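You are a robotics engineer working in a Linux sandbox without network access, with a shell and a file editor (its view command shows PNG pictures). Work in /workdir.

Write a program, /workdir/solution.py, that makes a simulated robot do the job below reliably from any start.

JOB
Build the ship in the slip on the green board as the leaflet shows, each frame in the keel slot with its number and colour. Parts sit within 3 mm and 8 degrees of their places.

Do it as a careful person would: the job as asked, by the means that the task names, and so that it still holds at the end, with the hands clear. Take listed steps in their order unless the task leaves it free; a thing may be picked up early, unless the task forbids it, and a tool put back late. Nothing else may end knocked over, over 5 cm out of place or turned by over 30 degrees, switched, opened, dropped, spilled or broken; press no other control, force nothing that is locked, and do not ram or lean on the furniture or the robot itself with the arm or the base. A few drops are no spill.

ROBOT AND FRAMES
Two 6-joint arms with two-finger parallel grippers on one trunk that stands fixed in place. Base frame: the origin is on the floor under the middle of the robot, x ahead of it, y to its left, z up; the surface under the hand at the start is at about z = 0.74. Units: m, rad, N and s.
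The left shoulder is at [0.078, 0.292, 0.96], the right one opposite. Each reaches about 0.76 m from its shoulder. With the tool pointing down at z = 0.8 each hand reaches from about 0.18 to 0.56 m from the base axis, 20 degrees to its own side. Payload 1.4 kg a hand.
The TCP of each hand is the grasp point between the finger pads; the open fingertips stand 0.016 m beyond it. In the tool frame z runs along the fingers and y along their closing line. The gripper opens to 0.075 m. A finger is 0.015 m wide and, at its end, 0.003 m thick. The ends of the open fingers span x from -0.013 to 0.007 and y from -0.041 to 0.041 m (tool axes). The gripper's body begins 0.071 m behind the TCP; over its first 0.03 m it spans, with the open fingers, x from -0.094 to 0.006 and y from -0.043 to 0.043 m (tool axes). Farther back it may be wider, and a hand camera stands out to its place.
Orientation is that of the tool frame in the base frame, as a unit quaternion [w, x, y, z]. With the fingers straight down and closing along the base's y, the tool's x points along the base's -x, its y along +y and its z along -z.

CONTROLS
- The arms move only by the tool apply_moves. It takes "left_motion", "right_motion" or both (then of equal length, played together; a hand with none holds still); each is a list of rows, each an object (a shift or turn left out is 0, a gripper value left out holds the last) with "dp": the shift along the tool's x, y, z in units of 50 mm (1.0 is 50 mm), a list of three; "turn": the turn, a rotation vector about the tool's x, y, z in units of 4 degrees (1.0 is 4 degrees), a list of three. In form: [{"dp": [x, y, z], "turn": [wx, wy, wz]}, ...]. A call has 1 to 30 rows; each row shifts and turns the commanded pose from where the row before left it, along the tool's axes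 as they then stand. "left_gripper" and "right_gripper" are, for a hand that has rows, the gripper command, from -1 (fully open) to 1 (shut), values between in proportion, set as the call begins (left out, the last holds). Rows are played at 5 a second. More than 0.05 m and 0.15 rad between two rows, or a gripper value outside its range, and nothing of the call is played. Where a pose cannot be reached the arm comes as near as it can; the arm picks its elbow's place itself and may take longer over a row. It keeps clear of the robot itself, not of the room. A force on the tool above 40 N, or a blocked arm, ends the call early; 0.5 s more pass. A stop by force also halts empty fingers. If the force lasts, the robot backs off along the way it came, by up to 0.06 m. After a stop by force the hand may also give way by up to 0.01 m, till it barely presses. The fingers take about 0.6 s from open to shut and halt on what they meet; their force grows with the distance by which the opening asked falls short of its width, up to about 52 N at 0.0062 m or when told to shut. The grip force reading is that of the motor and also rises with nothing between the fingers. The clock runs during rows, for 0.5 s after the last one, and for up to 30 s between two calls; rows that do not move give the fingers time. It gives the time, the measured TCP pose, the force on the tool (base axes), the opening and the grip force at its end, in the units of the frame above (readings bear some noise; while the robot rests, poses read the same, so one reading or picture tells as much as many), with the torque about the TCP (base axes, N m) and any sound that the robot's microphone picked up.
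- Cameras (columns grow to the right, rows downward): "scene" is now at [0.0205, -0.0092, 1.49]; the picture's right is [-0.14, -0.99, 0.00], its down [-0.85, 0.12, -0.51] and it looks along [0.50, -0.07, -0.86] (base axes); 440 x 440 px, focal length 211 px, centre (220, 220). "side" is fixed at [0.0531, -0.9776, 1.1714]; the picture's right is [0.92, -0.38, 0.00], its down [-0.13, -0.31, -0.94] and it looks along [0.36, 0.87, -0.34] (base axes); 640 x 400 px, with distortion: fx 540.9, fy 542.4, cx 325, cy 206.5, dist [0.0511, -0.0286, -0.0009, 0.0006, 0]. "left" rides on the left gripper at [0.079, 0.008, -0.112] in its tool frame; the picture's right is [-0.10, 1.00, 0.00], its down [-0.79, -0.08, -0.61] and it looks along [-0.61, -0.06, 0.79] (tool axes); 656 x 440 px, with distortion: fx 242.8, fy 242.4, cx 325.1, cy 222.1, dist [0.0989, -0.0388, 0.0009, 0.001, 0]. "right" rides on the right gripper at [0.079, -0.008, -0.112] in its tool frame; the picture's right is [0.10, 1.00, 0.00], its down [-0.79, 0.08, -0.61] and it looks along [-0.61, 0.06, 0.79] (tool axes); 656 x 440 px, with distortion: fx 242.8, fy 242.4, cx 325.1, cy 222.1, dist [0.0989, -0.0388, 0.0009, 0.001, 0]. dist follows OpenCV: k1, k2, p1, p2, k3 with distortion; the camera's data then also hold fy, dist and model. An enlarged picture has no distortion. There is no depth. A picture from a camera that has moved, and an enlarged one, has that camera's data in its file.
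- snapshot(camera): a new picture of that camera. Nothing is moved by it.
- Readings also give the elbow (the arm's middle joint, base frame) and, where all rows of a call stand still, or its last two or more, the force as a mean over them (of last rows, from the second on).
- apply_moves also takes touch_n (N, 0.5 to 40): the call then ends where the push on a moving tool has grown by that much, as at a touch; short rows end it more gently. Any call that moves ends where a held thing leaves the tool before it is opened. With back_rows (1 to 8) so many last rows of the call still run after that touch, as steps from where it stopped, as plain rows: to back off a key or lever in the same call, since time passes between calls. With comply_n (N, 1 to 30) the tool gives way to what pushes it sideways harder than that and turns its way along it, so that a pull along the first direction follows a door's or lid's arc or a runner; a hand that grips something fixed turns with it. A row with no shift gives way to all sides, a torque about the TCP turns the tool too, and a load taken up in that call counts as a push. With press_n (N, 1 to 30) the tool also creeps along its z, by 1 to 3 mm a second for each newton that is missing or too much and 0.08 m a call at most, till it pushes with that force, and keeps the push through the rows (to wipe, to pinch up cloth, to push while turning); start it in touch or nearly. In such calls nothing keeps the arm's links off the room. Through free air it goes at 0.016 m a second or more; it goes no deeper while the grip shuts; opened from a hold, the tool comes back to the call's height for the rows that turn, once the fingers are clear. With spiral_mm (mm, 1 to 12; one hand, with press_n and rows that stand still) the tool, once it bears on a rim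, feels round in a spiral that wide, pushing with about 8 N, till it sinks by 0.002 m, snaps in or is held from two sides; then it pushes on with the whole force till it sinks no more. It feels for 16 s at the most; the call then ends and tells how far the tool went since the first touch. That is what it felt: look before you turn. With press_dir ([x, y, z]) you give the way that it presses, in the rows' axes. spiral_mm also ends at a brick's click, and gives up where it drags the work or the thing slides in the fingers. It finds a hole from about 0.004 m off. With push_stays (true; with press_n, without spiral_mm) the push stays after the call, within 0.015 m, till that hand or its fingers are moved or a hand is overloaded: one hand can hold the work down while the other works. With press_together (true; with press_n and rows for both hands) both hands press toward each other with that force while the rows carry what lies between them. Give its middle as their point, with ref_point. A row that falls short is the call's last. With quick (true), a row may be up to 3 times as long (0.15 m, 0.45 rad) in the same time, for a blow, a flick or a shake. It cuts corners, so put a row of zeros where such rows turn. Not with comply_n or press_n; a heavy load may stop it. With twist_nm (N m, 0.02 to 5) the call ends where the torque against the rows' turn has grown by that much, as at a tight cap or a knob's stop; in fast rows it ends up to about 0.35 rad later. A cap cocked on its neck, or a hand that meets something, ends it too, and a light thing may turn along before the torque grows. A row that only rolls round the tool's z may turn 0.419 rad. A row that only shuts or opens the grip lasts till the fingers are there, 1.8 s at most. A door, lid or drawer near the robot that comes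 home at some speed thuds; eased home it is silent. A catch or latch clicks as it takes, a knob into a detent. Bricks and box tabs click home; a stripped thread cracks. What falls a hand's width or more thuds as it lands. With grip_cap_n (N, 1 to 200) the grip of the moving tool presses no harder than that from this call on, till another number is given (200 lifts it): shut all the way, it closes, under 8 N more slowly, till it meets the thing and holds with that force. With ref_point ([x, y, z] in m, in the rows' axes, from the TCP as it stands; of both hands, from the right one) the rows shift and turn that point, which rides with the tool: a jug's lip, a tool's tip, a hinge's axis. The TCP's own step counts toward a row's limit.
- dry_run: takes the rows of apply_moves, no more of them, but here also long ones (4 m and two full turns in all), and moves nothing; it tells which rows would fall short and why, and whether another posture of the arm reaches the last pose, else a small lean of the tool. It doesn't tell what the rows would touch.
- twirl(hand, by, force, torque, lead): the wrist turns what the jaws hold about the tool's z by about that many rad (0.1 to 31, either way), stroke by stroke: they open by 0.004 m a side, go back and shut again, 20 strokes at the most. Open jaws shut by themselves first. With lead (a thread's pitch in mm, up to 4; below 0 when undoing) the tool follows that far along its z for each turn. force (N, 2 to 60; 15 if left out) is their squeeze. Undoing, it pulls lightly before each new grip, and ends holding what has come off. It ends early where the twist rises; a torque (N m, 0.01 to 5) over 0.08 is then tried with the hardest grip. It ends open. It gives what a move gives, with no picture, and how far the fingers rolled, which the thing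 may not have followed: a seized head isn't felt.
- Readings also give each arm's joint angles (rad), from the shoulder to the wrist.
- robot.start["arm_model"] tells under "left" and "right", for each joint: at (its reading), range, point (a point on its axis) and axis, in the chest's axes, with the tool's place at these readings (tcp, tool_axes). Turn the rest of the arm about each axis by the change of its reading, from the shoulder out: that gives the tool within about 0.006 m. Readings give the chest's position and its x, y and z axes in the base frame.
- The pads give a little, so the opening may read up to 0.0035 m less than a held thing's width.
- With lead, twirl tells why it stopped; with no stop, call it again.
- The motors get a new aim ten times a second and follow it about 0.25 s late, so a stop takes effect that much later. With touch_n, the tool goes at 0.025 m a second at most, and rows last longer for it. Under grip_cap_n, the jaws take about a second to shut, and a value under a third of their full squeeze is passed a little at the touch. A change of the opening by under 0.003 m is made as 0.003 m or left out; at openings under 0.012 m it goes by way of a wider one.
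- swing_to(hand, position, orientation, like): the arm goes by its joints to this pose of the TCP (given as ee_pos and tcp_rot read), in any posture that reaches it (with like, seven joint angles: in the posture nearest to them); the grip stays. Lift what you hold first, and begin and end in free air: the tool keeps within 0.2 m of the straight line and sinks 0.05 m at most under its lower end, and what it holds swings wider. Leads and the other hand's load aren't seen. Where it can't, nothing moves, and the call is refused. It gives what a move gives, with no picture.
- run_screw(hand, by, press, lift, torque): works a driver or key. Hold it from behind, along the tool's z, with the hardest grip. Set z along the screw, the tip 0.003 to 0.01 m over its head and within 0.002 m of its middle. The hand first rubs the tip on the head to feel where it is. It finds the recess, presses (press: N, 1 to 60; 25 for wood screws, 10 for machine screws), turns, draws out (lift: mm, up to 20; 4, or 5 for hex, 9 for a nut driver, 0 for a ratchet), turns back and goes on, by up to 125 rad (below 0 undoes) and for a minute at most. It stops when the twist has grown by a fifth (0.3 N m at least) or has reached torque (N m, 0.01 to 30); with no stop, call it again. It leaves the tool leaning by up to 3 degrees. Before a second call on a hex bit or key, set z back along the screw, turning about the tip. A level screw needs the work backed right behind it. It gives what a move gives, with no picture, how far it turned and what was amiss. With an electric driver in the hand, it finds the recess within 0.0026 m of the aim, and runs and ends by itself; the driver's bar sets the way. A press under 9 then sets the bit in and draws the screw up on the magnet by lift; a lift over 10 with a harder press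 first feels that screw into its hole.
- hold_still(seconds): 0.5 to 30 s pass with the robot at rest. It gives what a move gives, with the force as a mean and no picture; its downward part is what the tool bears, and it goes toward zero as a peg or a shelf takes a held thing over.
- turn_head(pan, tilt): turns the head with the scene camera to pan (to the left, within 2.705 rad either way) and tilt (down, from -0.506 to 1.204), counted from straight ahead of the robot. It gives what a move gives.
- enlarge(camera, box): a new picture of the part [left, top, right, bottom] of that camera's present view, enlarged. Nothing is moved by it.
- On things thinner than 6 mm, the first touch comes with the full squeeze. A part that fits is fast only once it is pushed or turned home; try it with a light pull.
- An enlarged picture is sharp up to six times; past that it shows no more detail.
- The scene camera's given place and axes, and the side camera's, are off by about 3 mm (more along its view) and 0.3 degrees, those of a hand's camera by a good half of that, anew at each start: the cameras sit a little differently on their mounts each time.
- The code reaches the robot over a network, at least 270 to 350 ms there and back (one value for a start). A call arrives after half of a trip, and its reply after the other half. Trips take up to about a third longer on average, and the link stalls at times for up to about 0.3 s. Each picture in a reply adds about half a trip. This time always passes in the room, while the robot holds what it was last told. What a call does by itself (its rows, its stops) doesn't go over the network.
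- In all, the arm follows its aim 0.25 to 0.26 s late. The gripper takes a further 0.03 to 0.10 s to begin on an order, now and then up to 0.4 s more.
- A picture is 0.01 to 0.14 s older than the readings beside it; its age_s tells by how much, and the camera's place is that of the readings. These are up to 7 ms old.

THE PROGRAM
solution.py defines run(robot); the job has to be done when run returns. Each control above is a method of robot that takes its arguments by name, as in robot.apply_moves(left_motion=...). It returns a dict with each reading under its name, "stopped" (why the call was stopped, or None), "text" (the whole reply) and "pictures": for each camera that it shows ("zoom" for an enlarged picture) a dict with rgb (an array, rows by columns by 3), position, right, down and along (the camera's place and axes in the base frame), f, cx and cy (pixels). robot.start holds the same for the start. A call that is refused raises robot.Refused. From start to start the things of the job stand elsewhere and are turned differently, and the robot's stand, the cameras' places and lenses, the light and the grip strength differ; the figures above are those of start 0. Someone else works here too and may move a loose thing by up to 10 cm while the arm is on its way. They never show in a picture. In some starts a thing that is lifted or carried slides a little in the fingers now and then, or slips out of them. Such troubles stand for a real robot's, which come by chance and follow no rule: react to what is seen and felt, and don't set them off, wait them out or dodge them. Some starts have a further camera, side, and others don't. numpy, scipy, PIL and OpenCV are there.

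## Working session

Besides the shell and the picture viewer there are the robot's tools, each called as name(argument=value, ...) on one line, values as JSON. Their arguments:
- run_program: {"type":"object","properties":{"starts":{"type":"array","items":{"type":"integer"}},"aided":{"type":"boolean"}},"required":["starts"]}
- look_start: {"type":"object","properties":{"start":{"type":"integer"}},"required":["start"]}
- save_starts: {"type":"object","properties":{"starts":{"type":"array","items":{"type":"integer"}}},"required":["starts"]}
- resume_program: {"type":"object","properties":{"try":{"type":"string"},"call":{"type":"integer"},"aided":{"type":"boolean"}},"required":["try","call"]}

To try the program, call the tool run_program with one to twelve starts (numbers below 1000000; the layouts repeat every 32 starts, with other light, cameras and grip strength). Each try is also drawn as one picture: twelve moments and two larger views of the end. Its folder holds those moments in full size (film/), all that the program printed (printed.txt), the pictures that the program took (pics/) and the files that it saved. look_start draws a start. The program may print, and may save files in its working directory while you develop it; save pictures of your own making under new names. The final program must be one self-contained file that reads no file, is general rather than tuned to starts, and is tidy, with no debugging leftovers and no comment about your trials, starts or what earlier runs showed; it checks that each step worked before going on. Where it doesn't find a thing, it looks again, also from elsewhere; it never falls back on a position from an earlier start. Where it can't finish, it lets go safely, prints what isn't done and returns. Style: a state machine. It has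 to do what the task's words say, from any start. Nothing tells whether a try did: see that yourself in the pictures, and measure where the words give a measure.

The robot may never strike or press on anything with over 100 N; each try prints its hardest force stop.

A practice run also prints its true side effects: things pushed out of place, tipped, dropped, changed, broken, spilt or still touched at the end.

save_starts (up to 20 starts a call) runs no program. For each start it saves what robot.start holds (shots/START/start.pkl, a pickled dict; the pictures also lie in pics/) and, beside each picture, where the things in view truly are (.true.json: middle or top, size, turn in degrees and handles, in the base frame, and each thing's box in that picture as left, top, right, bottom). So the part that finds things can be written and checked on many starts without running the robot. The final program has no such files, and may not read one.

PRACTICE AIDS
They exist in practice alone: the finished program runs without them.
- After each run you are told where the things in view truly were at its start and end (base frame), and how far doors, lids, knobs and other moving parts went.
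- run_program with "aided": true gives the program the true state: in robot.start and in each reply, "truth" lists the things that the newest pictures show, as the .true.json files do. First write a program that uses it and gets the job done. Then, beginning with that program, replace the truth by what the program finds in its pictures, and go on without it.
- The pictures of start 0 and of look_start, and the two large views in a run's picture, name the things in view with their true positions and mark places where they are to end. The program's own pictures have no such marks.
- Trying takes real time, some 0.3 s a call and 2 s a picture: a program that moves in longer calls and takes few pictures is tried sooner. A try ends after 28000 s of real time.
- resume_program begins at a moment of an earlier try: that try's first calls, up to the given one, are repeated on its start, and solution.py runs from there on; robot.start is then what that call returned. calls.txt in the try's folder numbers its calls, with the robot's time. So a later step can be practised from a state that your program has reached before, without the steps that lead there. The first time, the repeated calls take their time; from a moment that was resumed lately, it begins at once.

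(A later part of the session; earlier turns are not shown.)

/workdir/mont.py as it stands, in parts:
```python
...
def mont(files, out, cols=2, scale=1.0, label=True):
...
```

```bash
cd /workdir; cat src/40_vision.py src/50_arm.py
```

```text
# ----------------------------------------------------------------------------- seeing
# The models are drawn as a camera would see them, and their poses are changed until the drawn
# edges and grid lines lie on those of the pictures.

TINT_SPREAD = np.array([0.5, 0.2, 0.22], np.float32)    # how far a surface may stray from its colour
TINT_STEP = np.array([0.2, 0.09, 0.11], np.float32)     # a step in colour that makes a fair edge


def tint(rgb):
    """Log brightness and two log colour ratios."""
    r, g, b = np.moveaxis(np.log(np.maximum(rgb, 0) + np.float32(10)), -1, 0)
    return np.stack([0.4 * r + 0.45 * g + 0.15 * b, r - g, b - g], -1)


def shade(up):
    """Share of a surface's colour that shows, by the upward part of its normal."""
    return np.array([0.56, 0.56, 0.5]) + np.where(up > 0, 0.46, 0.12)[:, None] * up[:, None]


def camera_pose(picture):
    axes = np.array([picture["right"], picture["down"], picture["along"]]).T
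    return pose(picture["position"], square_up(axes))


class View:
    """An undistorted picture and the camera node that took it."""

    def __init__(self, picture, camera):
        self.camera = camera
        self.f, self.centre = picture["f"], np.array([picture["cx"], picture["cy"]]) - 0.5
        self.rgb = cv2.GaussianBlur(np.asarray(picture["rgb"], np.float32), (0, 0), 0.6)
        self.height, self.width = self.rgb.shape[:2]
        self.gain = None

    def pixels(self, seen):
        return self.f * seen[..., :2] / np.maximum(seen[..., 2:], 1e-3) + self.centre

    def project(self, points):
        return self.pixels(apply(inv(self.camera.pose), points))

    def inside(self, uv, margin=0):
        return ((uv >= margin) & (uv <= np.array([self.width, self.height]) - 1 - margin)).all(-1)

    def sample(self, uv, image=None):
        return cv2.remap(self.rgb if image is None else image, uv.astype(np.float32), None, cv2.INTER_LINEAR,
                         borderMode=cv2.BORDER_REPLICATE)


def cut_near(loop, near=0.02):
    out = []
    for a, b in zip(loop, np.roll(loop, -1, 0)):
        if a[2] >= near:
            out.append(a)
        if (a[2] >= near) != (b[2] >= near):
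            out.append(a + (b - a) * (near - a[2]) / (b[2] - a[2]))
    return np.array(out).reshape(-1, 3)


class Drawing:
    """Bodies as a view should show them: per pixel the face, and per face its colour and body."""

    def __init__(self, view, bodies):
        self.view = view
        self.nearness = np.zeros((view.height, view.width), np.float32)
        self.face = np.zeros((view.height, view.width), np.int32)
        colours, owners = [np.zeros((1, 3))], [[-1]]
        to_camera, count = inv(view.camera.pose), 1
        for index, body in enumerate(bodies):
            T, shape = body.pose, body.shape
            self.paint(shape, to_camera @ T, count)
            colours.append(shape.colours * shade(shape.normals @ T[2, :3]))
            owners.append([index] * len(shape.normals))
            count += len(shape.normals)
        self.colours, self.owners = np.vstack(colours).astype(np.float32), np.concatenate(owners)
        if view.gain is None:
            view.gain = self.exposure()

    def paint(self, shape, T, offset):
        view, first = self.view, shape.first[:-1]
        seen, normals = apply(T, shape.points), shape.normals @ T[:3, :3].T
        plane = np.sum(seen[first] * normals, 1)
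        uv = view.pixels(seen)
        near, far = np.minimum.reduceat(seen[:, 2], first), np.maximum.reduceat(seen[:, 2], first)
        low, high = np.minimum.reduceat(uv, first), np.maximum.reduceat(uv, first)
        size = np.array([view.width, view.height])
        shown = (plane < -1e-6) & (far > 0.02) & (((high >= 0) & (low < size)).all(1) | (near < 0.02))
        for k in np.flatnonzero(shown):
            span = slice(shape.first[k], shape.first[k + 1])
            if near[k] < 0.02:
                loops = [view.pixels(cut_near(loop)) for loop in np.split(seen[span], shape.cuts[k])]
                loops = [loop for loop in loops if len(loop)]
                low[k], high[k] = np.vstack(loops).min(0), np.vstack(loops).max(0)
            else:
                loops = np.split(uv[span], shape.cuts[k]) if len(shape.cuts[k]) else [uv[span]]
            x0, y0 = max(int(low[k, 0]), 0), max(int(low[k, 1]), 0)
            x1, y1 = min(int(high[k, 0]) + 2, view.width), min(int(high[k, 1]) + 2, view.height)
            if x1 <= x0 or y1 <= y0:
                continue
            mask = np.zeros((y1 - y0, x1 - x0), np.uint8)
            cv2.fillPoly(mask, [np.rint((loop - (x0, y0)) * 8).astype(np.int32) for loop in loops], 1, shift=3)
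            a, b, c = (normals[k] / plane[k]).tolist()
            xs = (np.arange(x0, x1, dtype=np.float32) - float(view.centre[0])) * (a / view.f)
            ys = (np.arange(y0, y1, dtype=np.float32) - float(view.centre[1])) * (b / view.f) + c
            nearness = np.clip(xs + ys[:, None], float(1 / far[k]), float(1 / max(near[k], 0.02)))
            front = (nearness > self.nearness[y0:y1, x0:x1]) & mask.view(bool)
            np.copyto(self.nearness[y0:y1, x0:x1], nearness, where=front)
            np.copyto(self.face[y0:y1, x0:x1], offset + k, where=front)

    def exposure(self):
        """Per colour, how much brighter the picture is than the drawing."""
        drawn, seen = self.colours[self.face[::4, ::4]].reshape(-1, 3), self.view.rgb[::4, ::4].reshape(-1, 3)
        alike = (drawn.sum(1) > 200) & (np.abs(tint(drawn) - tint(seen)) < (0.9, 0.3, 0.35)).all(1)
        if alike.sum() < 200:
            return np.ones(3, np.float32)
        return np.median((seen[alike] + 5) / (drawn[alike] + 5), 0).astype(np.float32)

    def at(self, uv):
        x, y = np.clip(np.rint(uv).astype(int), 0, (self.view.width - 1, self.view.height - 1)).T
        return self.face[y, x], 1 / np.maximum(self.nearness[y, x], 1e-3)


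def points_along(view, T, starts, ends, spacing):
    """Points spread over the segments, `spacing` pixels apart: own place, pixel, direction and depth."""
    a, b = apply(T, starts), apply(T, ends)
    length = np.linalg.norm(b - a, axis=1)
    depth = np.maximum(np.minimum(a[:, 2], b[:, 2]), 0.1)
    counts = np.floor(length * view.f / depth / 2 + RNG.random(len(a))).astype(int)
    which = np.repeat(np.arange(len(a)), counts)
    share = ((np.arange(len(which)) - np.repeat(np.cumsum(counts) - counts, counts) + 0.5) / counts[which])[:, None]
    own = starts[which] + share * (ends - starts)[which]
    seen = apply(T, own)
    uv = view.pixels(seen)
    step = view.pixels(seen + ((b - a)[which] / counts[which, None])) - uv
    run = np.floor(np.cumsum(np.minimum(np.linalg.norm(step, axis=1), spacing)) / spacing)
    keep = (np.diff(run, prepend=0) > 0) & (seen[:, 2] > 0.03) & view.inside(uv, 4)
    return own[keep], uv[keep], unit(step[keep]), seen[keep, 2]


class Marks:
    """Points on one body's edges or grid lines, with the places across them where the picture has the like."""
    CHOICES = 4

    def __init__(self, drawing, index, body, reach, printed):
        view, shape = drawing.view, body.shape
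        self.view, self.body, self.printed = view, body, printed
        T = inv(view.camera.pose) @ body.pose
        if printed:
            own, uv, along, depth = points_along(view, T, shape.lines[:, 0], shape.lines[:, 1], 22)
        else:
            edges = shape.edges
            sight = inv(T)[:3, 3] - edges[:, :3]
            front_a, front_b = np.sum(sight * edges[:, 6:9], 1) > 0, np.sum(sight * edges[:, 9:12], 1) > 0
            edges = edges[np.where(edges[:, 12] > 0, front_a != front_b, front_a | front_b)]
            span = np.linalg.norm(shape.high - shape.low) * view.f / max(T[2, 3], 0.1)
            own, uv, along, depth = points_along(view, T, edges[:, :3], edges[:, 3:6], np.clip(span / 40, 3, 9))
        across = np.c_[-along[:, 1], along[:, 0]]
        (face_a, depth_a), (face_b, depth_b) = drawing.at(uv - 2 * across), drawing.at(uv + 2 * across)
        mine_a, mine_b = drawing.owners[face_a] == index, drawing.owners[face_b] == index
        tint_a, tint_b = tint(drawing.colours[face_a]), tint(drawing.colours[face_b])
        contrast = np.linalg.norm((tint_b - tint_a) / TINT_STEP, axis=1)
        if printed:
            keep = mine_a & mine_b & (view.f * 0.02 / depth > 12)
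        else:
            clear = np.minimum(depth_a, depth_b) > depth * (1 - 5 / view.f) - 0.0005
            keep = clear & (mine_a | mine_b) & (contrast > 0.9) & (np.minimum(face_a, face_b) > 0)
        self.own, self.uv, self.across, self.depth = own[keep], uv[keep], across[keep], depth[keep]
        if len(self.own):
            steps = int(np.clip(reach * view.f / np.median(self.depth), 2.5, 60)) + 4
            self.search(along[keep], tint_a[keep], tint_b[keep], steps)

    def search(self, along, tint_a, tint_b, steps):
        view = self.view
        offsets = np.arange(-steps, steps + 1)
        line = self.uv[:, None] + offsets[None, :, None] * self.across[:, None]
        slides = (-4, -2, 0, 2, 4) if self.printed else (-1.5, 0, 1.5)
        profile = sum(view.sample(line + slide * along[:, None]) for slide in slides) / (len(slides) * view.gain)
        colour = tint(profile)
        if self.printed:
            before, after = colour[:, :-6], colour[:, 6:]
            light = colour[..., 0]
            response = (light[:, 2:-4] + 2 * light[:, 3:-3] + light[:, 4:-2]) / 4 - (before + after)[..., 0] / 2
            strength = np.clip((light[:, 3:-3] - np.maximum(before, after)[..., 0] - 0.02) / 0.08, 0, 1)
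        else:
            before, after = colour[:, 1:-5], colour[:, 5:-1]
            response = np.linalg.norm(profile[:, 4:-2] - profile[:, 2:-4], axis=2)
            expected = (tint_b - tint_a) / TINT_STEP
            size = np.linalg.norm(expected, axis=1, keepdims=True)
            step = np.sum((colour[:, 4:-2] - colour[:, 2:-4]) / TINT_STEP * (expected / size)[:, None], 2)
            strength = np.clip((step - 0.15) / (0.35 * np.minimum(size, 4)), 0, 1)
        stray = (((before - tint_a[:, None]) / TINT_SPREAD) ** 2 + ((after - tint_b[:, None]) / TINT_SPREAD) ** 2)
        strength = strength / (1 + (stray.sum(2) / 5) ** 2)
        left, middle, right = response[:, :-2], response[:, 1:-1], response[:, 2:]
        strength = strength[:, 1:-1] * ((middle > left) & (middle >= right)) * view.inside(line[:, 4:-4], 2)
        place = offsets[4:-4] + 0.5 * (left - right) / np.minimum(left - 2 * middle + right, -1e-6)
        best = np.argsort(-strength, axis=1)[:, :self.CHOICES]
        self.strength = np.take_along_axis(strength, best, 1)
        self.offset = np.where(self.strength > 0, np.take_along_axis(place, best, 1), 0)

    def slope(self, node):
        """How the marks move across themselves, in pixels, for a twist of the node in its own axes."""
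        sign = int(self.body.rides_on(node)) - int(self.view.camera.rides_on(node))
        if sign == 0:
            return np.zeros((len(self.own), 6))
        ray = (self.uv - self.view.centre) / self.view.f
        push = np.c_[self.across, -np.sum(self.across * ray, 1)] * (self.view.f / self.depth)[:, None]
        to_node = inv(node.pose)
        push = push @ (to_node @ self.view.camera.pose)[:3, :3].T
        return sign * np.c_[push, np.cross(apply(to_node @ self.body.pose, self.own), push)]

    def misses(self):
        return self.offset - np.sum((self.view.project(apply(self.body.pose, self.own)) - self.uv) * self.across, 1)[:, None]

    def agreement(self):
        """For each mark, from 0 to 1, how well the picture bears it out."""
        width = np.maximum(1.0, 0.0003 * self.view.f / self.depth)[:, None]
        return np.max(np.minimum(2 * self.strength, 1) * np.exp(-0.5 * (self.misses() / width) ** 2), 1)


def leeway(shift, turn, pivot=(0, 0, 0), axes=np.eye(3)):
    """The twists by which a node may well be off: shifts along `axes` and turns about them through `pivot`."""
    shift, turn = axes * np.broadcast_to(shift, 3), axes * np.broadcast_to(turn, 3)
    return np.block([[shift, skew(pivot) @ turn], [np.zeros((3, 3)), turn]])


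class Fit:
    """Moves the nodes in `free` (node: leeway) until the bodies in `watched` match the views."""

    def __init__(self, views, bodies, watched, free, reaches, starts=24):
        self.free = free
        self.base = {node: node.local for node in free}
        self.spans = dict(zip(free, np.split(np.arange(sum(b.shape[1] for b in free.values())),
                                             np.cumsum([b.shape[1] for b in free.values()]))))
        self.x = np.zeros(sum(len(span) for span in self.spans.values()))
        self.spread = np.eye(len(self.x))
        for stage, reach in enumerate(reaches):
            self.marks = []
            for view in views:
                drawing = Drawing(view, bodies)
                for body in watched:
                    for printed in (False, True)[:1 + bool(len(body.shape.lines))]:
                        marks = Marks(drawing, bodies.index(body), body, reach, printed)
                        if len(marks.own):
                            self.marks.append(marks)
            if self.marks and free:
                self.solve(reach, starts if stage == 0 else 1)

    def solve(self, reach, starts):
        marks = self.marks
        slope = np.vstack([np.hstack([m.slope(node) @ basis for node, basis in self.free.items()]) for m in marks])
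        offset = np.vstack([m.offset for m in marks]) + (slope @ self.x)[:, None]
        strength = np.vstack([m.strength for m in marks])
        per_metre = np.concatenate([m.view.f / m.depth for m in marks])
        fine = np.hypot(0.5, 0.00012 * per_metre)
        x = self.x + RNG.standard_normal((starts, len(self.x))) * (np.arange(starts) > 0)[:, None]
        widest = reach / (4 if starts > 1 else 2.5)
        for blur in np.r_[np.geomspace(widest, 0.0001, 10), 0, 0, 0]:
            width = np.hypot(fine, blur * per_metre)
            miss = offset - (x @ slope.T)[:, :, None]
            like = strength * np.exp(-0.5 * (miss / width[:, None]) ** 2)
            share = like / (like.sum(2, keepdims=True) + 0.1)
            weight = 0.25 / width ** 2
            normal = np.einsum("sn,ni,nj->sij", share.sum(2) * weight, slope, slope, optimize=True) + np.eye(x.shape[1])
            x = np.linalg.solve(normal, ((np.sum(share * offset, 2) * weight) @ slope)[..., None])[..., 0]
        best = np.argmax(0.25 * np.log(like.sum(2) + 0.1).sum(1) - 0.5 * np.sum(x * x, 1))
        self.x, self.spread = x[best], np.linalg.inv(normal[best])
        for node, basis in self.free.items():
            node.local = self.base[node] @ twist_pose(basis @ self.x[self.spans[node]])

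    def undo(self):
        for node, local in self.base.items():
            node.local = local

    def covariance(self, node):
        span = self.spans[node]
        return self.free[node] @ self.spread[np.ix_(span, span)] @ self.free[node].T

    def support(self, bodies=None, view=None, printed=None):
        """The share of the marks that the pictures bear out, and how many marks there are."""
        values = [m.agreement() for m in self.marks if (bodies is None or m.body in bodies)
                  and view in (None, m.view) and printed in (None, m.printed)]
        values = np.concatenate(values) if values else np.zeros(0)
        return values.sum() / (len(values) + 3), len(values)


# ----------------------------------------------------------------------------- arms

class Trouble(Exception):
    """A step that did not work out and may be tried again."""


def reading_pose(reply, hand):
    w, x, y, z = reply[hand + "_tcp_rot"]
    return pose(reply[hand + "_ee_pos"], Rotation.from_quat([x, y, z, w]).as_matrix())


class Linkage:
    """One arm's joints, and how its true pose differs from what the motors read.

    The difference is learnt from the pictures: an offset for each joint, a shift of the whole arm,
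    a twist of the tool, and the sag of three joints.
    """
    JOINTS = [0, 1, 3, 4, 5, 6]
    DOUBT = np.r_[np.array([1, 1.5, 1.5, 4, 3, 4]) * DEG, [0.03] * 3, [0.003] * 3, [0.4 * DEG] * 3, 0.02, 0.04, 0.06]
    SCATTER = np.diag(np.r_[[0.0007] * 3, [0.22 * DEG] * 3] ** 2)

    def __init__(self, start, hand):
        model = start["arm_model"][hand]
        chest = pose(start["chest position"], square_up(np.array(start["chest axes"]).T))
        self.zero = np.array(model["at"])[self.JOINTS]
        self.range = np.array(model["range"])[self.JOINTS]
        self.points = apply(chest, np.array(model["point"])[self.JOINTS])
        self.axes = unit(np.array(model["axis"])[self.JOINTS]) @ chest[:3, :3].T
        self.tool = chest @ pose(model["tcp"], square_up(np.array(model["tool_axes"]).T))
        self.cross = np.array([skew(axis) for axis in self.axes])
        self.error, self.doubt = np.zeros(len(self.DOUBT)), np.diag(self.DOUBT ** 2)
        self.learn(self.zero, self.tool, np.diag([0.009 ** 2] * 3 + [1.0] * 3))

    def chain(self, q):
        """The tool's pose, and each joint's axis and a point on it."""
        angle = (q - self.zero)[:, None, None]
        turns = np.eye(3) + np.sin(angle) * self.cross + (1 - np.cos(angle)) * self.cross @ self.cross
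        turn, shift = np.eye(3), np.zeros(3)
        axes, points = np.empty((2, 6, 3))
        for k in range(6):
            axes[k], points[k] = turn @ self.axes[k], turn @ self.points[k] + shift
            turn = turn @ turns[k]
            shift = points[k] - turn @ self.points[k]
        return pose(shift, turn) @ self.tool, axes, points

    def read_pose(self, q):
        return self.chain(q)[0]

    def true_pose(self, q, error=None):
        error = self.error if error is None else error
        T, axes, points = self.chain(q)
        arm = (points[5] + T[:3, 3]) / 2 - points[1:4]
        bent = q + error[:6]
        bent[1:4] += error[15:] * (axes[1:4, 0] * arm[:, 1] - axes[1:4, 1] * arm[:, 0])
        return shifted(self.read_pose(bent), error[6:9]) @ twist_pose(error[9:15])

    def sensitivity(self, q):
        back = inv(self.true_pose(q))
        return np.array([pose_twist(back @ self.true_pose(q, self.error + step)) / 1e-5
                         for step in 1e-5 * np.eye(len(self.error))]).T

    def pose_doubt(self, q):
        slope = self.sensitivity(q)
        return slope @ self.doubt @ slope.T + self.SCATTER

    def learn(self, q, seen, covariance):
        slope = self.sensitivity(q)
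        gain = self.doubt @ slope.T @ np.linalg.inv(slope @ self.doubt @ slope.T + covariance + self.SCATTER)
        self.error = self.error + gain @ pose_twist(inv(self.true_pose(q)) @ seen)
        self.doubt = self.doubt - gain @ slope @ self.doubt + np.diag((0.004 * self.DOUBT) ** 2)

    def solve(self, goal, seed, true=True):
        """Joint readings at which the tool is at `goal`, or None."""
        q, weight, last = np.array(seed, float), np.array([1, 1, 1, 0.2, 0.2, 0.2]), np.inf
        for step in range(40):
            T, axes, points = self.chain(q)
            if true:
                T = self.true_pose(q)
            miss = weight * np.r_[goal[:3, 3] - T[:3, 3], rot_vector(goal[:3, :3] @ T[:3, :3].T)]
            size = np.linalg.norm(miss)
            if size < 2e-5:
                return q
            if step > 5 and size > 0.97 * last:
                break
            last = size
            slope = np.c_[np.cross(axes, T[:3, 3] - points), axes].T * weight[:, None]
            change = np.linalg.solve(slope.T @ slope + (1e-5 + 0.1 * size ** 2) * np.eye(6), slope.T @ miss)
            q = np.clip(q + change * min(1, 0.5 / np.abs(change).max()), self.range[:, 0], self.range[:, 1])
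        return None

    def posture(self, goal):
        """Like solve, with the elbow up and the wrist unflipped, from no particular posture."""
        way = goal[:3, 3] - 0.15 * goal[:3, 2] - self.points[0]
        q = np.array([np.arctan2(way[1], way[0]) * self.axes[0, 2], 0.4, 1.6, 0.9, np.pi / 2, 0.0])
        twist = self.read_pose(q)[:3, :3].T @ goal[:3, :3]
        roll = np.arctan2(twist[1, 0] - twist[0, 1], twist[0, 0] + twist[1, 1])
        q[5] = np.clip(roll * (self.axes[5] @ self.tool[:3, 2]), *self.range[5])
        return self.solve(goal, q)
```

```bash
cd /workdir; cat dev.py ba.py t1.py t2.py x1.py build.sh mont.py
```

```text
import glob, json, pickle, sys, time, os
exec(compile(''.join(open(f).read() for f in sorted(glob.glob('/workdir/src/[0-8]*.py'))),'lib','exec'))
from mont import mont
np.set_printoptions(precision=2,suppress=True,linewidth=200)
def loadpic(f):
    d=json.load(open(f.replace('.png','.json'))); d['rgb']=cv2.imread(f)[:,:,::-1].copy()
    if 'dist' in d:
        K=np.array([[d['f'],0,d['cx']-.5],[0,d['fy'],d['cy']-.5],[0,0,1]]); K2=K.copy(); K2[1,1]=d['f']
        d['rgb']=cv2.undistort(d['rgb'],K,np.array(d['dist']),None,K2)
    return d
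def overlay(view,fit,s=1.0,crop=None):
    im=cv2.resize(np.clip(view.rgb,0,255).astype(np.uint8)[:,:,::-1],None,fx=s,fy=s,interpolation=cv2.INTER_CUBIC)
    for m in fit.marks:
        if m.view is not view: continue
        for p,a in zip(view.project(apply(m.body.pose,m.own)),m.agreement()):
            c=(0,0,255) if a<0.4 else ((255,255,0) if m.printed else (255,0,0))
            x,y=np.rint((p+.5)*s-.5).astype(int); im[max(y,0):y+2,max(x,0):x+2]=c
    if crop: im=im[int(crop[1]*s):int(crop[3]*s),int(crop[0]*s):int(crop[2]*s)]
    return im
def drawn(view,bodies):
    d=Drawing(view,bodies); return np.clip(d.colours[d.face]*view.gain,0,255).astype(np.uint8)[:,:,::-1]
from dev import *
import scipy.sparse as sp
def bundle(views, makers, free, params, iters=4, reach=(.003,.002,.001,.001), sig=1.5, scenes=None):
    """makers: {body: fn}; scenes: {view: bodies}"""
    D0={k:D[k] for k in params}
    for it in range(iters):
        base={}; dE={}
        for b,fn in makers.items():
            b.shape=fn(); dE[b]={}
            for k in params:
                D[k]+=0.01; e=fn().edges; D[k]-=0.01
                d=(e-b.shape.edges)[:,:6]/0.01
                if abs(d).max()>1e-9: dE[b][k]=d
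        cols={}; n=0
        for nd,B in free.items(): cols[nd]=n; n+=B.shape[1]
        pc={k:n+i for i,k in enumerate(params)}; n+=len(params)
        Js=[];Os=[];Ss=[];Fs=[];PM=[]
        for v in views:
            bodies=scenes[v] if scenes else list(makers)
            dr=Drawing(v,bodies)
            for i,b in enumerate(bodies):
                if b not in makers or makers[b] is bench_shape: continue
                for pr in (False,True)[:1+bool(len(b.shape.lines))]:
                    m=Marks(dr,i,b,reach[min(it,len(reach)-1)],pr)
                    if not len(m.own): continue
                    J=np.zeros((len(m.own),n))
                    for nd,B in free.items():
                        if b.rides_on(nd) or v.camera.rides_on(nd): J[:,cols[nd]:cols[nd]+B.shape[1]]=m.slope(nd)@B
                    if not pr and dE[b]:
                        E=b.shape.edges; a=E[:,:3]; d=E[:,3:6]-a
                        t=np.clip(((m.own[:,None]-a)*d).sum(2)/((d*d).sum(1)+1e-15),0,1); e=np.linalg.norm(m.own[:,None]-a-t[...,None]*d,axis=2).argmin(1); t=t[np.arange(len(e)),e][:,None]
                        ray=(m.uv-v.centre)/v.f; push=np.c_[m.across,-np.sum(m.across*ray,1)]*(v.f/m.depth)[:,None]@(inv(b.pose)@v.camera.pose)[:3,:3].T
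                        for k,dd in dE[b].items(): J[:,pc[k]]=(push*(dd[e,:3]*(1-t)+dd[e,3:]*t)).sum(1)*sig
                    Js.append(sp.csr_matrix(J));Os.append(m.offset);Ss.append(m.strength);PM.append(v.f/m.depth)
        J=sp.vstack(Js).tocsr();Of=np.vstack(Os);S=np.vstack(Ss);PM=np.concatenate(PM); fine=np.hypot(.4,.00008*PM)
        x=np.zeros(n); x0=np.zeros(n)
        for k in params: x0[pc[k]]=(D0[k]-D[k])/sig
        for blur in np.r_[np.geomspace(reach[min(it,len(reach)-1)]/3,.00005,10),0,0]:
            w=np.hypot(fine,blur*PM); like=S*np.exp(-.5*((Of-(J@x)[:,None])/w[:,None])**2); sh=like/(like.sum(1,keepdims=True)+.1); W=.25/w**2
            H=(J.T@sp.diags(sh.sum(1)*W)@J).toarray()+np.eye(n); x=np.linalg.solve(H,J.T@((sh*Of).sum(1)*W)+x0)
        for nd,B in free.items(): nd.local=nd.local@twist_pose(B@x[cols[nd]:cols[nd]+B.shape[1]])
        for k in params: D[k]+=x[pc[k]]*sig
    C=np.linalg.inv(H)
    for b,fn in makers.items(): b.shape=fn()
    print('mean like',like.max(1).mean()); print(', '.join(f"{k}={D[k]:.2f}" +('?' if np.sqrt(C[pc[k],pc[k]])*sig>0.15 else '') for k in params))
from dev import *
O=np.array([0.37,-0.086,0.745]); L=pickle.load(open('loc006b.pkl','rb'))
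def world():
    B={}
    for n,f in [('board',board_shape),('bench',bench_shape),('slip',slip_shape),('stands',stands_shape)]: B[n]=Body(f(),pose(O))
    B['keel']=Body(keel_shape(),pose(O+[-.14,.005,0]))
    for n,(x,y) in zip([3,7,1,5,9,6,2,8,4],RACKS): B[n]=Body(frame_shape(n),pose(O+[x*MM,y*MM,0]))
    B['aft']=Body(aft_deck_shape(),flat_pose(.469,-.395,.745,234*DEG)); B['fore']=Body(fore_deck_shape(),flat_pose(.33,-.398,.745))
    B['house']=Body(house_shape(),flat_pose(.167,-.471,.745,-65*DEG)); B['grating']=Body(grating_shape(),flat_pose(.333,-.272,.745,-7*DEG))
    B['capstan']=Body(capstan_shape(),flat_pose(.418,-.268,.745)); B['cask']=Body(cask_shape(),flat_pose(.315,.118,.745))
    for k,(x,y) in enumerate(MAST_STANDS): B['mast%d'%k]=Body(mast_shape(),pose(O+[x*MM,y*MM,0]))
    return B
if __name__=='__main__':
    B=world(); bodies=list(B.values()); ims=[]; out={}
    fs=sorted(L)
    for a,b in zip(fs[::2],fs[1::2]):
        p=loadpic(a); cam=Node(camera_pose(p)); v=View(p,cam); z=View(loadpic(b),cam)
        best=None; t=time.time()
        for dx,dy in [(0,0),(.02,0),(0,-.02)]:
            cam.local=shifted(L[a],(dx,dy,0)); f=Fit([v],bodies,bodies[:1]+bodies[2:],{cam:leeway(.001,.003)},[.003,.001],4)
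            if best is None or f.support(printed=False)[0]>best[0]: best=(f.support(printed=False)[0],cam.local)
        cam.local=best[1]; f=Fit([v,z],bodies,bodies[:1]+bodies[2:],{cam:leeway(.001,.003)},[.002,.001],1)
        print(b[-12:],np.array([f.support(view=w,printed=pr) for w in (v,z) for pr in (False,True)]).ravel(),(cam.local-L[a])[:3,3]*1e3,z.gain,round(time.time()-t,1))
        out[a]=out[b]=cam.local
        if b[-12:-9] in('019','026','107','114','093','121'): ims+= [overlay(z,f)]
        if b[-12:-9] in('019','107','093'): ims+= [drawn(z,bodies)]
    mont(ims,'v/a.png',3); pickle.dump(out,open('loc006c.pkl','wb'))
from ba import *
from t1 import world,O
L=pickle.load(open('loc006c.pkl','rb')); B=world()
mk={'board':board_shape,'bench':bench_shape,'slip':slip_shape,'stands':stands_shape,'keel':keel_shape,'aft':aft_deck_shape,'fore':fore_deck_shape,'house':house_shape,'grating':grating_shape,'capstan':capstan_shape,'cask':cask_shape,'mast0':mast_shape,'mast1':mast_shape}
for n in range(1,10): mk[n]=(lambda n=n: frame_shape(n))
makers={B[k]:f for k,f in mk.items()}
views=[];free={}; fs=sorted(L); D['mz']+=-4;D['mdz']-=4;D['mdz2']-=4
for a,b in zip(fs[::2],fs[1::2]):
    cam=Node(L[a]); views+=[View(loadpic(b),cam),View(loadpic(a),cam)]; free[cam]=leeway(.002,.005)
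for k,b in B.items():
    if k not in('board','bench','stands'): free[b]=leeway((.001,.001,.0003 if k in('aft','house','keel',3,9) else .00001),(.002,.002,.02))
bundle(views,makers,free,list(D),6,(.003,.003,.002,.001))
for k,b in B.items(): print(k,(b.pose[:3,3]-O)*1e3,rot_vector(b.pose[:3,:3])/DEG,end='; ')
pickle.dump({f:views[i].camera.local for i,f in enumerate(fs)},open('loc006d.pkl','wb')); pickle.dump(D,open('D.pkl','wb'))
from kin import Kin,quatR
import ast,re
from scipy.optimize import least_squares
d=pickle.load(open('shots/7/start.pkl','rb')); K={h:Kin(d,h) for h in HANDS}
rows=[l for l in open('runs/006_start7/printed.txt') if not l.startswith('ref')]
data={h:[] for h in HANDS}
for l,f,v in zip(rows,fs[::2],views[::2]):
    h=l.split()[0]; w=[ast.literal_eval(x) for x in re.findall(r'\[.*?\]',l)]
    q=np.array(w[3])[[0,1,3,4,5,6]]; Tr=pose(w[1],quatR(w[2])); M=inv(Tr)@camera_pose(loadpic(f)); data[h].append((q,Tr,v.camera.local@inv(M)))
print()
for h in HANDS:
    for q,Tr,Tt in data[h]: e=pose_twist(inv(Tr)@Tt); print(h,q,e[:3]*1e3,e[3:]/DEG,(K[h].ik(Tt,q)[0]-q)/DEG)
    def res(x):
        return np.r_[np.concatenate([pose_twist(inv(K[h].fk(q+x[:6])@twist_pose(x[6:12]))@Tt)*[1e3,1e3,1e3,150,150,150] for q,Tr,Tt in data[h]]),x*[20,20,20,20,20,5,300,300,300,5,5,5]]
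    s=least_squares(res,np.zeros(12)); print(s.x[:6]/DEG,s.x[6:9]*1e3,s.x[9:]/DEG); print(res(s.x)[:-12].reshape(-1,6)*[1,1,1,.38,.38,.38])

import pickle
def run(robot):
    st=robot.start; K={h:Linkage(st,h) for h in HANDS}; log=[]
    def quat(T):
        x,y,z,w=Rotation.from_matrix(T[:3,:3]).as_quat(); return [w,x,y,z]
    def swing(h,T):
        try: robot.swing_to(hand=h,position=T[:3,3].tolist(),orientation=quat(T))
        except robot.Refused as e: print('refused',h,T[:3,3],e); return False
        return True
    def shot(cam,tag,t=None,half=100,base=None):
        r=robot.hold_still(seconds=0.5)
        c=robot.enlarge(camera=cam,box=[0,0,656,440])['pictures']['zoom'] if cam in HANDS else st['pictures'][cam]
        pics=[c] if cam in HANDS else []
        if t is not None:
            v=np.array(t)-c['position']; z=v@c['along']; f=st['pictures'][cam]['f']
            u,w=st['pictures'][cam]['cx']+f*(v@c['right'])/z,st['pictures'][cam]['cy']+f*(v@c['down'])/z
            a=0.67 if cam!='scene' else 1
            pics.append(robot.enlarge(camera=cam,box=[int(u-half),int(w-half*a),int(u+half),int(w+half*a)])['pictures']['zoom'])
        log.append((tag,cam,r,pics))
    O=np.array([0.52,-0.036,0.745])
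    def look(h,t,az,el,dist,half=80):
        t=O+t; M=inv(reading_pose(st,h))@camera_pose(st['pictures'][h])
        for off in (15,20,10,25):
            d=rot([0,0,az*DEG])@np.array([np.cos(el*DEG),0,-np.sin(el*DEG)]); R=tool_turn(az*DEG,(90-el-37.6+off)*DEG)
            T=pose(t-d*dist-R@M[:3,3],R)
            if K[h].posture(T) is not None: break
        else: print('no ik',h,t); return
        U=T.copy(); U[2,3]=max(U[2,3],0.94)
        if swing(h,U) and swing(h,T): shot(h,'look',t,half); swing(h,U)
    look('left',[-.14,.1,.04],-20,32,.22); look('left',[-.14,.0,.04],-30,32,.22,100); look('left',[-.14,.1,.04],-80,30,.22)
    look('left',[0,.12,.02],-50,45,.22,65); look('left',[-.1,.31,.02],-10,45,.22); look('left',[.04,.23,.02],20,30,.2)
    look('left',[-.1,.4,.03],-60,30,.2);look('left',[-.1,.262,.03],50,28,.2)
    swing('left',pose((.24,.49,.96),tool_turn(0,0)))
    look('right',[-.14,-.13,.04],15,32,.22); look('right',[-.119,-.24,.015],-20,35,.2,55); look('right',[-.119,-.24,.015],40,45,.2,55)
    look('right',[-.11,-.406,.01],-10,30,.2,55); look('right',[-.11,-.406,.01],0,70,.24,55); look('right',[-.17,-.145,.01],20,35,.2,55); look('right',[-.04,-.33,.01],-20,35,.2)
    look('right',[-.04,-.31,.01],0,60,.22); look('right',[.128,-.315,.01],-10,35,.24); look('right',[.015,-.192,.07],30,15,.22,130); look('right',[0,-.12,.02],10,40,.24,65)
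    # gripper portraits
    for yaw,lean,grip in [(0,0,-1),(0,0,1),(-60,0,-1),(80,0,-1)]:
        swing('right',pose((.36,-.1,.87),tool_turn(yaw*DEG,lean*DEG))); robot.apply_moves(right_motion=[{}],right_gripper=grip)
        shot('right','own',np.array([.36,-.1,.87]),110)
        if yaw==0 and grip==-1:
            swing('left',pose((.37,.13,.93),tool_turn(-90*DEG,40*DEG)))
        shot('left','portrait',np.array([.38,-.1,.96]),170); shot('side','portrait',np.array([.37,-.1,.97]),110)
    pickle.dump((st,log),open('log.pkl','wb'))
#!/bin/bash
# usage: build.sh [extra file]
cd /workdir; cat $(ls src/*.py | sort) $1 > solution.py; python3 -m py_compile solution.py && wc -l solution.py
import sys, cv2, numpy as np
def mont(files, out, cols=2, scale=1.0, label=True):
    ims=[cv2.imread(f) if isinstance(f,str) else f for f in files]
    ims=[cv2.resize(i,None,fx=scale,fy=scale,interpolation=cv2.INTER_CUBIC if scale>1 else cv2.INTER_AREA) for i in ims]
    h=max(i.shape[0] for i in ims); w=max(i.shape[1] for i in ims)
    rows=(len(ims)+cols-1)//cols
    M=np.zeros((rows*h,cols*w,3),np.uint8)
    for k,i in enumerate(ims):
        r,c=divmod(k,cols); M[r*h:r*h+i.shape[0],c*w:c*w+i.shape[1]]=i
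        if label and isinstance(files[k],str):
            cv2.putText(M,files[k].split('/')[-1],(c*w+3,r*h+12),0,0.4,(0,255,255),1)
    cv2.imwrite(out,M)
if __name__=='__main__':
    mont(sys.argv[4:],sys.argv[1],int(sys.argv[2]),float(sys.argv[3]))
```

View /workdir/start0/pics/000_scene.png

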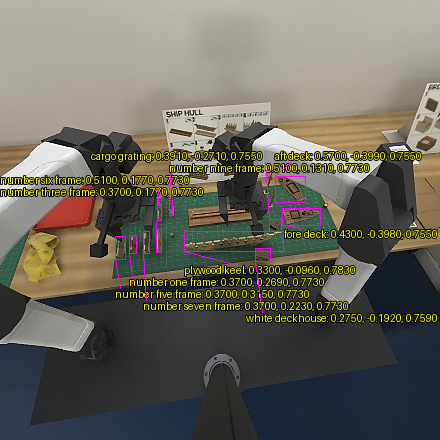

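```bash
cd /workdir; ls runs/007_start1 runs/007_start1/pics | head -100; cat runs/007_start1/printed.txt; python3 -c "
import pickle
st,log=pickle.load(open('runs/007_start1/log.pkl','rb'))
print(st.keys()); print(st['arm_model']); print(st['text'])
for i,(tag,cam,r,pics) in enumerate(log): print(i,tag,cam,[ (p['rgb'].shape,round(p['f'])) for p in pics])
print(log[0][2]['text']); print({k:v for k,v in log[0][3][1].items() if k!='rgb'})
"
```

```text
runs/007_start1:
calls.txt
film
film.png
log.pkl
pics
printed.txt
solution.py

runs/007_start1/pics:
000_left.json
000_left.png
000_right.json
000_right.png
000_scene.json
000_scene.png
000_side.json
000_side.png
004_zoom.json
004_zoom.png
005_zoom.json
005_zoom.png
012_zoom.json
012_zoom.png
013_zoom.json
013_zoom.png
019_zoom.json
019_zoom.png
020_zoom.json
020_zoom.png
026_zoom.json
026_zoom.png
027_zoom.json
027_zoom.png
033_zoom.json
033_zoom.png
034_zoom.json
034_zoom.png
040_zoom.json
040_zoom.png
041_zoom.json
041_zoom.png
047_zoom.json
047_zoom.png
048_zoom.json
048_zoom.png
054_zoom.json
054_zoom.png
055_zoom.json
055_zoom.png
062_zoom.json
062_zoom.png
063_zoom.json
063_zoom.png
070_zoom.json
070_zoom.png
071_zoom.json
071_zoom.png
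077_zoom.json
077_zoom.png
078_zoom.json
078_zoom.png
084_zoom.json
084_zoom.png
085_zoom.json
085_zoom.png
091_zoom.json
091_zoom.png
092_zoom.json
092_zoom.png
098_zoom.json
098_zoom.png
099_zoom.json
099_zoom.png
105_zoom.json
105_zoom.png
106_zoom.json
106_zoom.png
112_zoom.json
112_zoom.png
113_zoom.json
113_zoom.png
119_zoom.json
119_zoom.png
120_zoom.json
120_zoom.png
126_zoom.json
126_zoom.png
127_zoom.json
127_zoom.png
133_zoom.json
133_zoom.png
134_zoom.json
134_zoom.png
140_zoom.json
140_zoom.png
141_zoom.json
141_zoom.png
144_zoom.json
144_zoom.png
dict_keys(['stopped', 'text', 'time', 'left_ee_pos', 'left_tcp_rot', 'left_force', 'left_torque', 'left_grip_width', 'left_grasp_force', 'left_joint angles', 'left_elbow', 'right_ee_pos', 'right_tcp_rot', 'right_force', 'right_torque', 'right_grip_width', 'right_grasp_force', 'right_joint angles', 'right_elbow', 'chest position', 'chest axes', 'head pan, tilt', 'pictures', 'arm_model'])
{'left': {'at': [-0.69621, 0.07732, 0.0, 1.80903, 1.24826, 1.58319, -0.69202], 'range': [[-2.58309, 3.01942], [-1.53589, 2.05949], [0.0, 0.0], [0.03491, 3.05433], [-1.53589, 1.53589], [0.03491, 3.10669], [-2.05949, 2.05949]], 'point': [[0.06, 0.3, -0.0409], [0.0754, 0.3128, 0.0], [0.0754, 0.3128, 0.0], [0.091, 0.3259, 0.2632], [0.284, 0.4872, 0.2442], [0.3147, 0.5129, 0.1705], [0.2843, 0.488, 0.1349]], 'axis': [[0.0, 0.0, -1.0], [-0.6413, 0.7673, 0.0], [0.0, 0.0, 0.0], [-0.6413, 0.7673, 0.0], [-0.6413, 0.7673, 0.0], [0.7673, 0.6413, 0.0069], [0.0026, -0.0139, 0.9999]], 'slides': [False, False, False, False, False, False, False], 'tcp': [0.24, 0.4897, 0.004], 'tool_axes': [[-1.0, -0.0042, 0.0025], [-0.0041, 0.9999, 0.0139], [-0.0026, 0.0139, -0.9999]]}, 'right': {'at': [-0.47176, 0.1035, 0.0, 1.786, 1.24704, 1.58127, -0.46792], 'range':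 [[-2.58309, 3.01942], [-1.53589, 2.05949], [0.0, 0.0], [0.03491, 3.05433], [-1.53589, 1.53589], [0.03491, 3.10669], [-2.05949, 2.05949]], 'point': [[0.06, -0.3, -0.0409], [0.0778, -0.3091, 0.0], [0.0778, -0.3091, 0.0], [0.1021, -0.3215, 0.2626], [0.3261, -0.4358, 0.2428], [0.3616, -0.4539, 0.169], [0.3264, -0.4364, 0.1335]], 'axis': [[0.0, 0.0, 1.0], [0.4545, 0.8907, 0.0], [0.0, 0.0, 0.0], [0.4545, 0.8907, 0.0], [0.4545, 0.8907, 0.0], [-0.8907, 0.4545, -0.0049], [-0.0004, -0.0116, -0.9999]], 'slides': [False, False, False, False, False, False, False], 'tcp': [0.2824, -0.4377, 0.0025], 'tool_axes': [[-1.0, 0.0039, 0.0004], [0.0039, 0.9999, -0.0116], [-0.0004, -0.0116, -0.9999]]}}
time: 0.0
left_ee_pos: [0.24, 0.4895, 0.9639]
left_tcp_rot: [-0.001, -0.002, 1.0, 0.007]
left_force: [0.5, 0.7, -0.5]
left_torque: [0.02, 0.0, 0.0]
left_grip_width: 0.075
left_grasp_force: 0.1
left_joint angles: [-0.696, 0.077, 0.0, 1.808, 1.248, 1.583, -0.693]
left_elbow: [0.0909, 0.326, 1.223]
right_ee_pos: [0.2827, -0.4377, 0.9626]
right_tcp_rot: [0.0, 0.002, 1.0, -0.006]
right_force: [-0.2, -0.1, 0.1]
right_torque: [0.0, -0.05, -0.01]
right_grip_width: 0.075
right_grasp_force: 0.1
right_joint angles: [-0.471, 0.103, 0.0, 1.785, 1.248, 1.581, -0.468]
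right_elbow: [0.1018, -0.3211, 1.2231]
chest position: [0.0, 0.0, 0.96]
chest axes: [[1.0, 0.0, 0.0], [0.0, 1.0, 0.0], [0.0, 0.0, 1.0]]
head pan, tilt: [-0.12, 0.853]
0 look left [((444, 656, 3), 232), ((444, 656, 3), 1007)]
1 look left [((444, 656, 3), 232), ((444, 656, 3), 809)]
2 look left [((444, 656, 3), 232), ((444, 656, 3), 1007)]
3 look left [((444, 656, 3), 232), ((444, 656, 3), 1236)]
4 look left [((444, 656, 3), 232), ((444, 656, 3), 1007)]
5 look left [((444, 656, 3), 232), ((444, 656, 3), 1006)]
6 look left [((444, 656, 3), 232), ((444, 656, 3), 1006)]
7 look left [((444, 656, 3), 232), ((444, 656, 3), 1007)]
8 look right [((444, 656, 3), 232), ((444, 656, 3), 1007)]
9 look right [((444, 656, 3), 232), ((444, 656, 3), 1459)]
10 look right [((444, 656, 3), 232), ((444, 656, 3), 1458)]
11 look right [((444, 656, 3), 232), ((444, 656, 3), 1456)]
12 look right [((444, 656, 3), 232), ((444, 656, 3), 1458)]
13 look right [((444, 656, 3), 232), ((444, 656, 3), 1458)]
14 look right [((444, 656, 3), 232), ((444, 656, 3), 1006)]
15 look right [((444, 656, 3), 232), ((444, 656, 3), 1006)]
16 look right [((444, 656, 3), 232), ((444, 656, 3), 1006)]
17 look right [((444, 656, 3), 232), ((444, 656, 3), 628)]
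18 look right [((444, 656, 3), 232), ((444, 656, 3), 1235)]
19 own right [((444, 656, 3), 232), ((444, 656, 3), 734)]
20 portrait left [((444, 656, 3), 232), ((444, 656, 3), 487)]
21 portrait side [((397, 640, 3), 1294)]
22 own right [((444, 656, 3), 232), ((444, 656, 3), 737)]
23 portrait left [((444, 656, 3), 232), ((444, 656, 3), 485)]
24 portrait side [((397, 640, 3), 1294)]
25 own right [((444, 656, 3), 232), ((444, 656, 3), 737)]
26 portrait left [((444, 656, 3), 232), ((444, 656, 3), 485)]
27 portrait side [((397, 640, 3), 1294)]
28 own right [((444, 656, 3), 232), ((444, 656, 3), 734)]
29 portrait left [((444, 656, 3), 232), ((444, 656, 3), 485)]
30 portrait side [((397, 640, 3), 1294)]
time: 4.4
left_ee_pos: [0.3246, 0.0747, 0.8581]
left_tcp_rot: [0.3, 0.166, 0.938, -0.054]
left_force: [1.1, -0.5, 0.8]
left_mean force: [0.28, 0.08, 0.47]
left_torque: [-0.04, 0.02, 0.02]
left_grip_width: 0.075
left_grasp_force: 0.2
left_joint angles: [0.777, 0.086, 0.0, 2.325, 0.155, 1.812, 0.354]
left_elbow: [0.09, 0.2699, 1.2231]
right_ee_pos: [0.2827, -0.4377, 0.9626]
right_tcp_rot: [0.0, 0.002, 1.0, -0.006]
right_force: [-0.3, 0.0, 0.2]
right_mean force: [0.21, -0.03, -0.11]
right_torque: [0.03, -0.02, 0.02]
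right_grip_width: 0.075
right_grasp_force: 0.1
right_joint angles: [-0.471, 0.103, 0.0, 1.785, 1.248, 1.581, -0.468]
right_elbow: [0.1018, -0.3211, 1.2231]
chest position: [0.0, 0.0, 0.96]
chest axes: [[1.0, 0.0, 0.0], [0.0, 1.0, 0.0], [0.0, 0.0, 1.0]]
head pan, tilt: [-0.12, 0.853]
{'position': array([0.2049, 0.1261, 0.9034]), 'right': array([0.4169, 0.9074, 0.0533]), 'down': array([ 0.2435, -0.168 ,  0.9553]), 'along': array([ 0.8757, -0.3852, -0.2909]), 'f': 1006.6, 'cx': 284.2, 'cy': 505.1, 'age_s': 0.121}
```

```bash
cd /workdir; cat > t4.py <<'EOF'
from dev import *
st,log=pickle.load(open('runs/007_start1/log.pkl','rb'))
ims=[p[3][-1]['rgb'][:,:,::-1].copy() for p in log]
mont([ims[i] for i in (0,1,2,3,4,5)],'v/a.png',3)
mont([ims[i] for i in (6,7,8,9,10,11)],'v/b.png',3)
mont([ims[i] for i in (12,13,14,16,17,18)],'v/c.png',3)
EOF
python3 t4.py; cat shots/1/pics/000_scene.true.json | head -c 3000
```

```text
{"time_s": 0.0, "things": [{"name": "plywood keel", "centre": [0.38, -0.046, 0.783], "size": [0.352, 0.005, 0.076], "yaw": -90.0, "tilt": 0, "foot_top_z": [0.745, 0.821], "box": [175, 261, 262, 279]}, {"name": "number one frame", "centre": [0.42, 0.319, 0.773], "size": [0.005, 0.058, 0.056], "yaw": -90.0, "tilt": 0, "foot_top_z": [0.745, 0.801], "box": [126, 263, 134, 279]}, {"name": "number two frame", "centre": [0.56, 0.273, 0.773], "size": [0.005, 0.071, 0.056], "yaw": -90.0, "tilt": 0, "foot_top_z": [0.745, 0.801], "box": [143, 234, 149, 250]}, {"name": "number three frame", "centre": [0.42, 0.227, 0.773], "size": [0.005, 0.08, 0.056], "yaw": -90.0, "tilt": 0, "foot_top_z": [0.745, 0.801], "box": [150, 258, 156, 279]}, {"name": "number four frame", "centre": [0.56, 0.365, 0.773], "size": [0.005, 0.086, 0.056], "yaw": -90.0, "tilt": 0, "foot_top_z": [0.745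, 0.801], "box": [121, 234, 130, 254]}, {"name": "number five frame", "centre": [0.42, 0.365, 0.773], "size": [0.005, 0.09, 0.056], "yaw": -90.0, "tilt": 0, "foot_top_z": [0.745, 0.801], "box": [113, 261, 124, 285]}, {"name": "number six frame", "centre": [0.56, 0.227, 0.773], "size": [0.005, 0.083, 0.056], "yaw": -90.0, "tilt": 0, "foot_top_z": [0.745, 0.801], "box": [154, 232, 159, 251]}, {"name": "number seven frame", "centre": [0.42, 0.273, 0.773], "size": [0.005, 0.075, 0.056], "yaw": -90.0, "tilt": 0, "foot_top_z": [0.745, 0.801], "box": [138, 260, 145, 280]}, {"name": "number eight frame", "centre": [0.56, 0.319, 0.773], "size": [0.005, 0.064, 0.056], "yaw": -90.0, "tilt": 0, "foot_top_z": [0.745, 0.801], "box": [133, 235, 139, 251]}, {"name": "number nine frame", "centre": [0.56, 0.181, 0.773], "size": [0.005, 0.046, 0.056], "yaw": -90.0, "tilt": 0, "foot_top_z": [0.745, 0.801], "box": [165, 234, 168, 247]}, {"name": "aft deck", "centre": [0.648, -0.351, 0.755], "size": [0.156, 0.078, 0.02], "yaw": -29.0, "tilt": 3, "foot_top_z": [0.74, 0.77], "box": [263, 210, 279, 232]}, {"name": "fore deck", "centre": [0.48, -0.348, 0.755], "size": [0.15, 0.078, 0.02], "yaw": -90.0, "tilt": 0, "foot_top_z": [0.745, 0.765], "box": [262, 242, 295, 256]}, {"name": "white deckhouse", "centre": [0.401, -0.276, 0.759], "size": [0.05, 0.034, 0.029], "yaw": -112.0, "tilt": 0, "foot_top_z": [0.745, 0.774], "box": [264, 257, 277, 268]}, {"name": "cargo grating", "centre": [0.307, -0.467, 0.754], "size": [0.03, 0.03, 0.021], "yaw": 12.0, "tilt": 14, "foot_top_z": [0.74, 0.768], "box": [315, 274, 327, 284]}, {"name": "brass capstan", "centre": [0.41, -0.442, 0.756], "size": [0.017, 0.017, 0.022], "yaw": 111.0, "tilt": 0, "foot_top_z": [0.745, 0.767]}, {"name": "water cask", "centre": [0.35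, -0.181, 0.755], "size": [0.015, 0.015, 0.02], "yaw": -113.0, "tilt": 0, "foot_top_z": [0.745, 0.765]}]}
```

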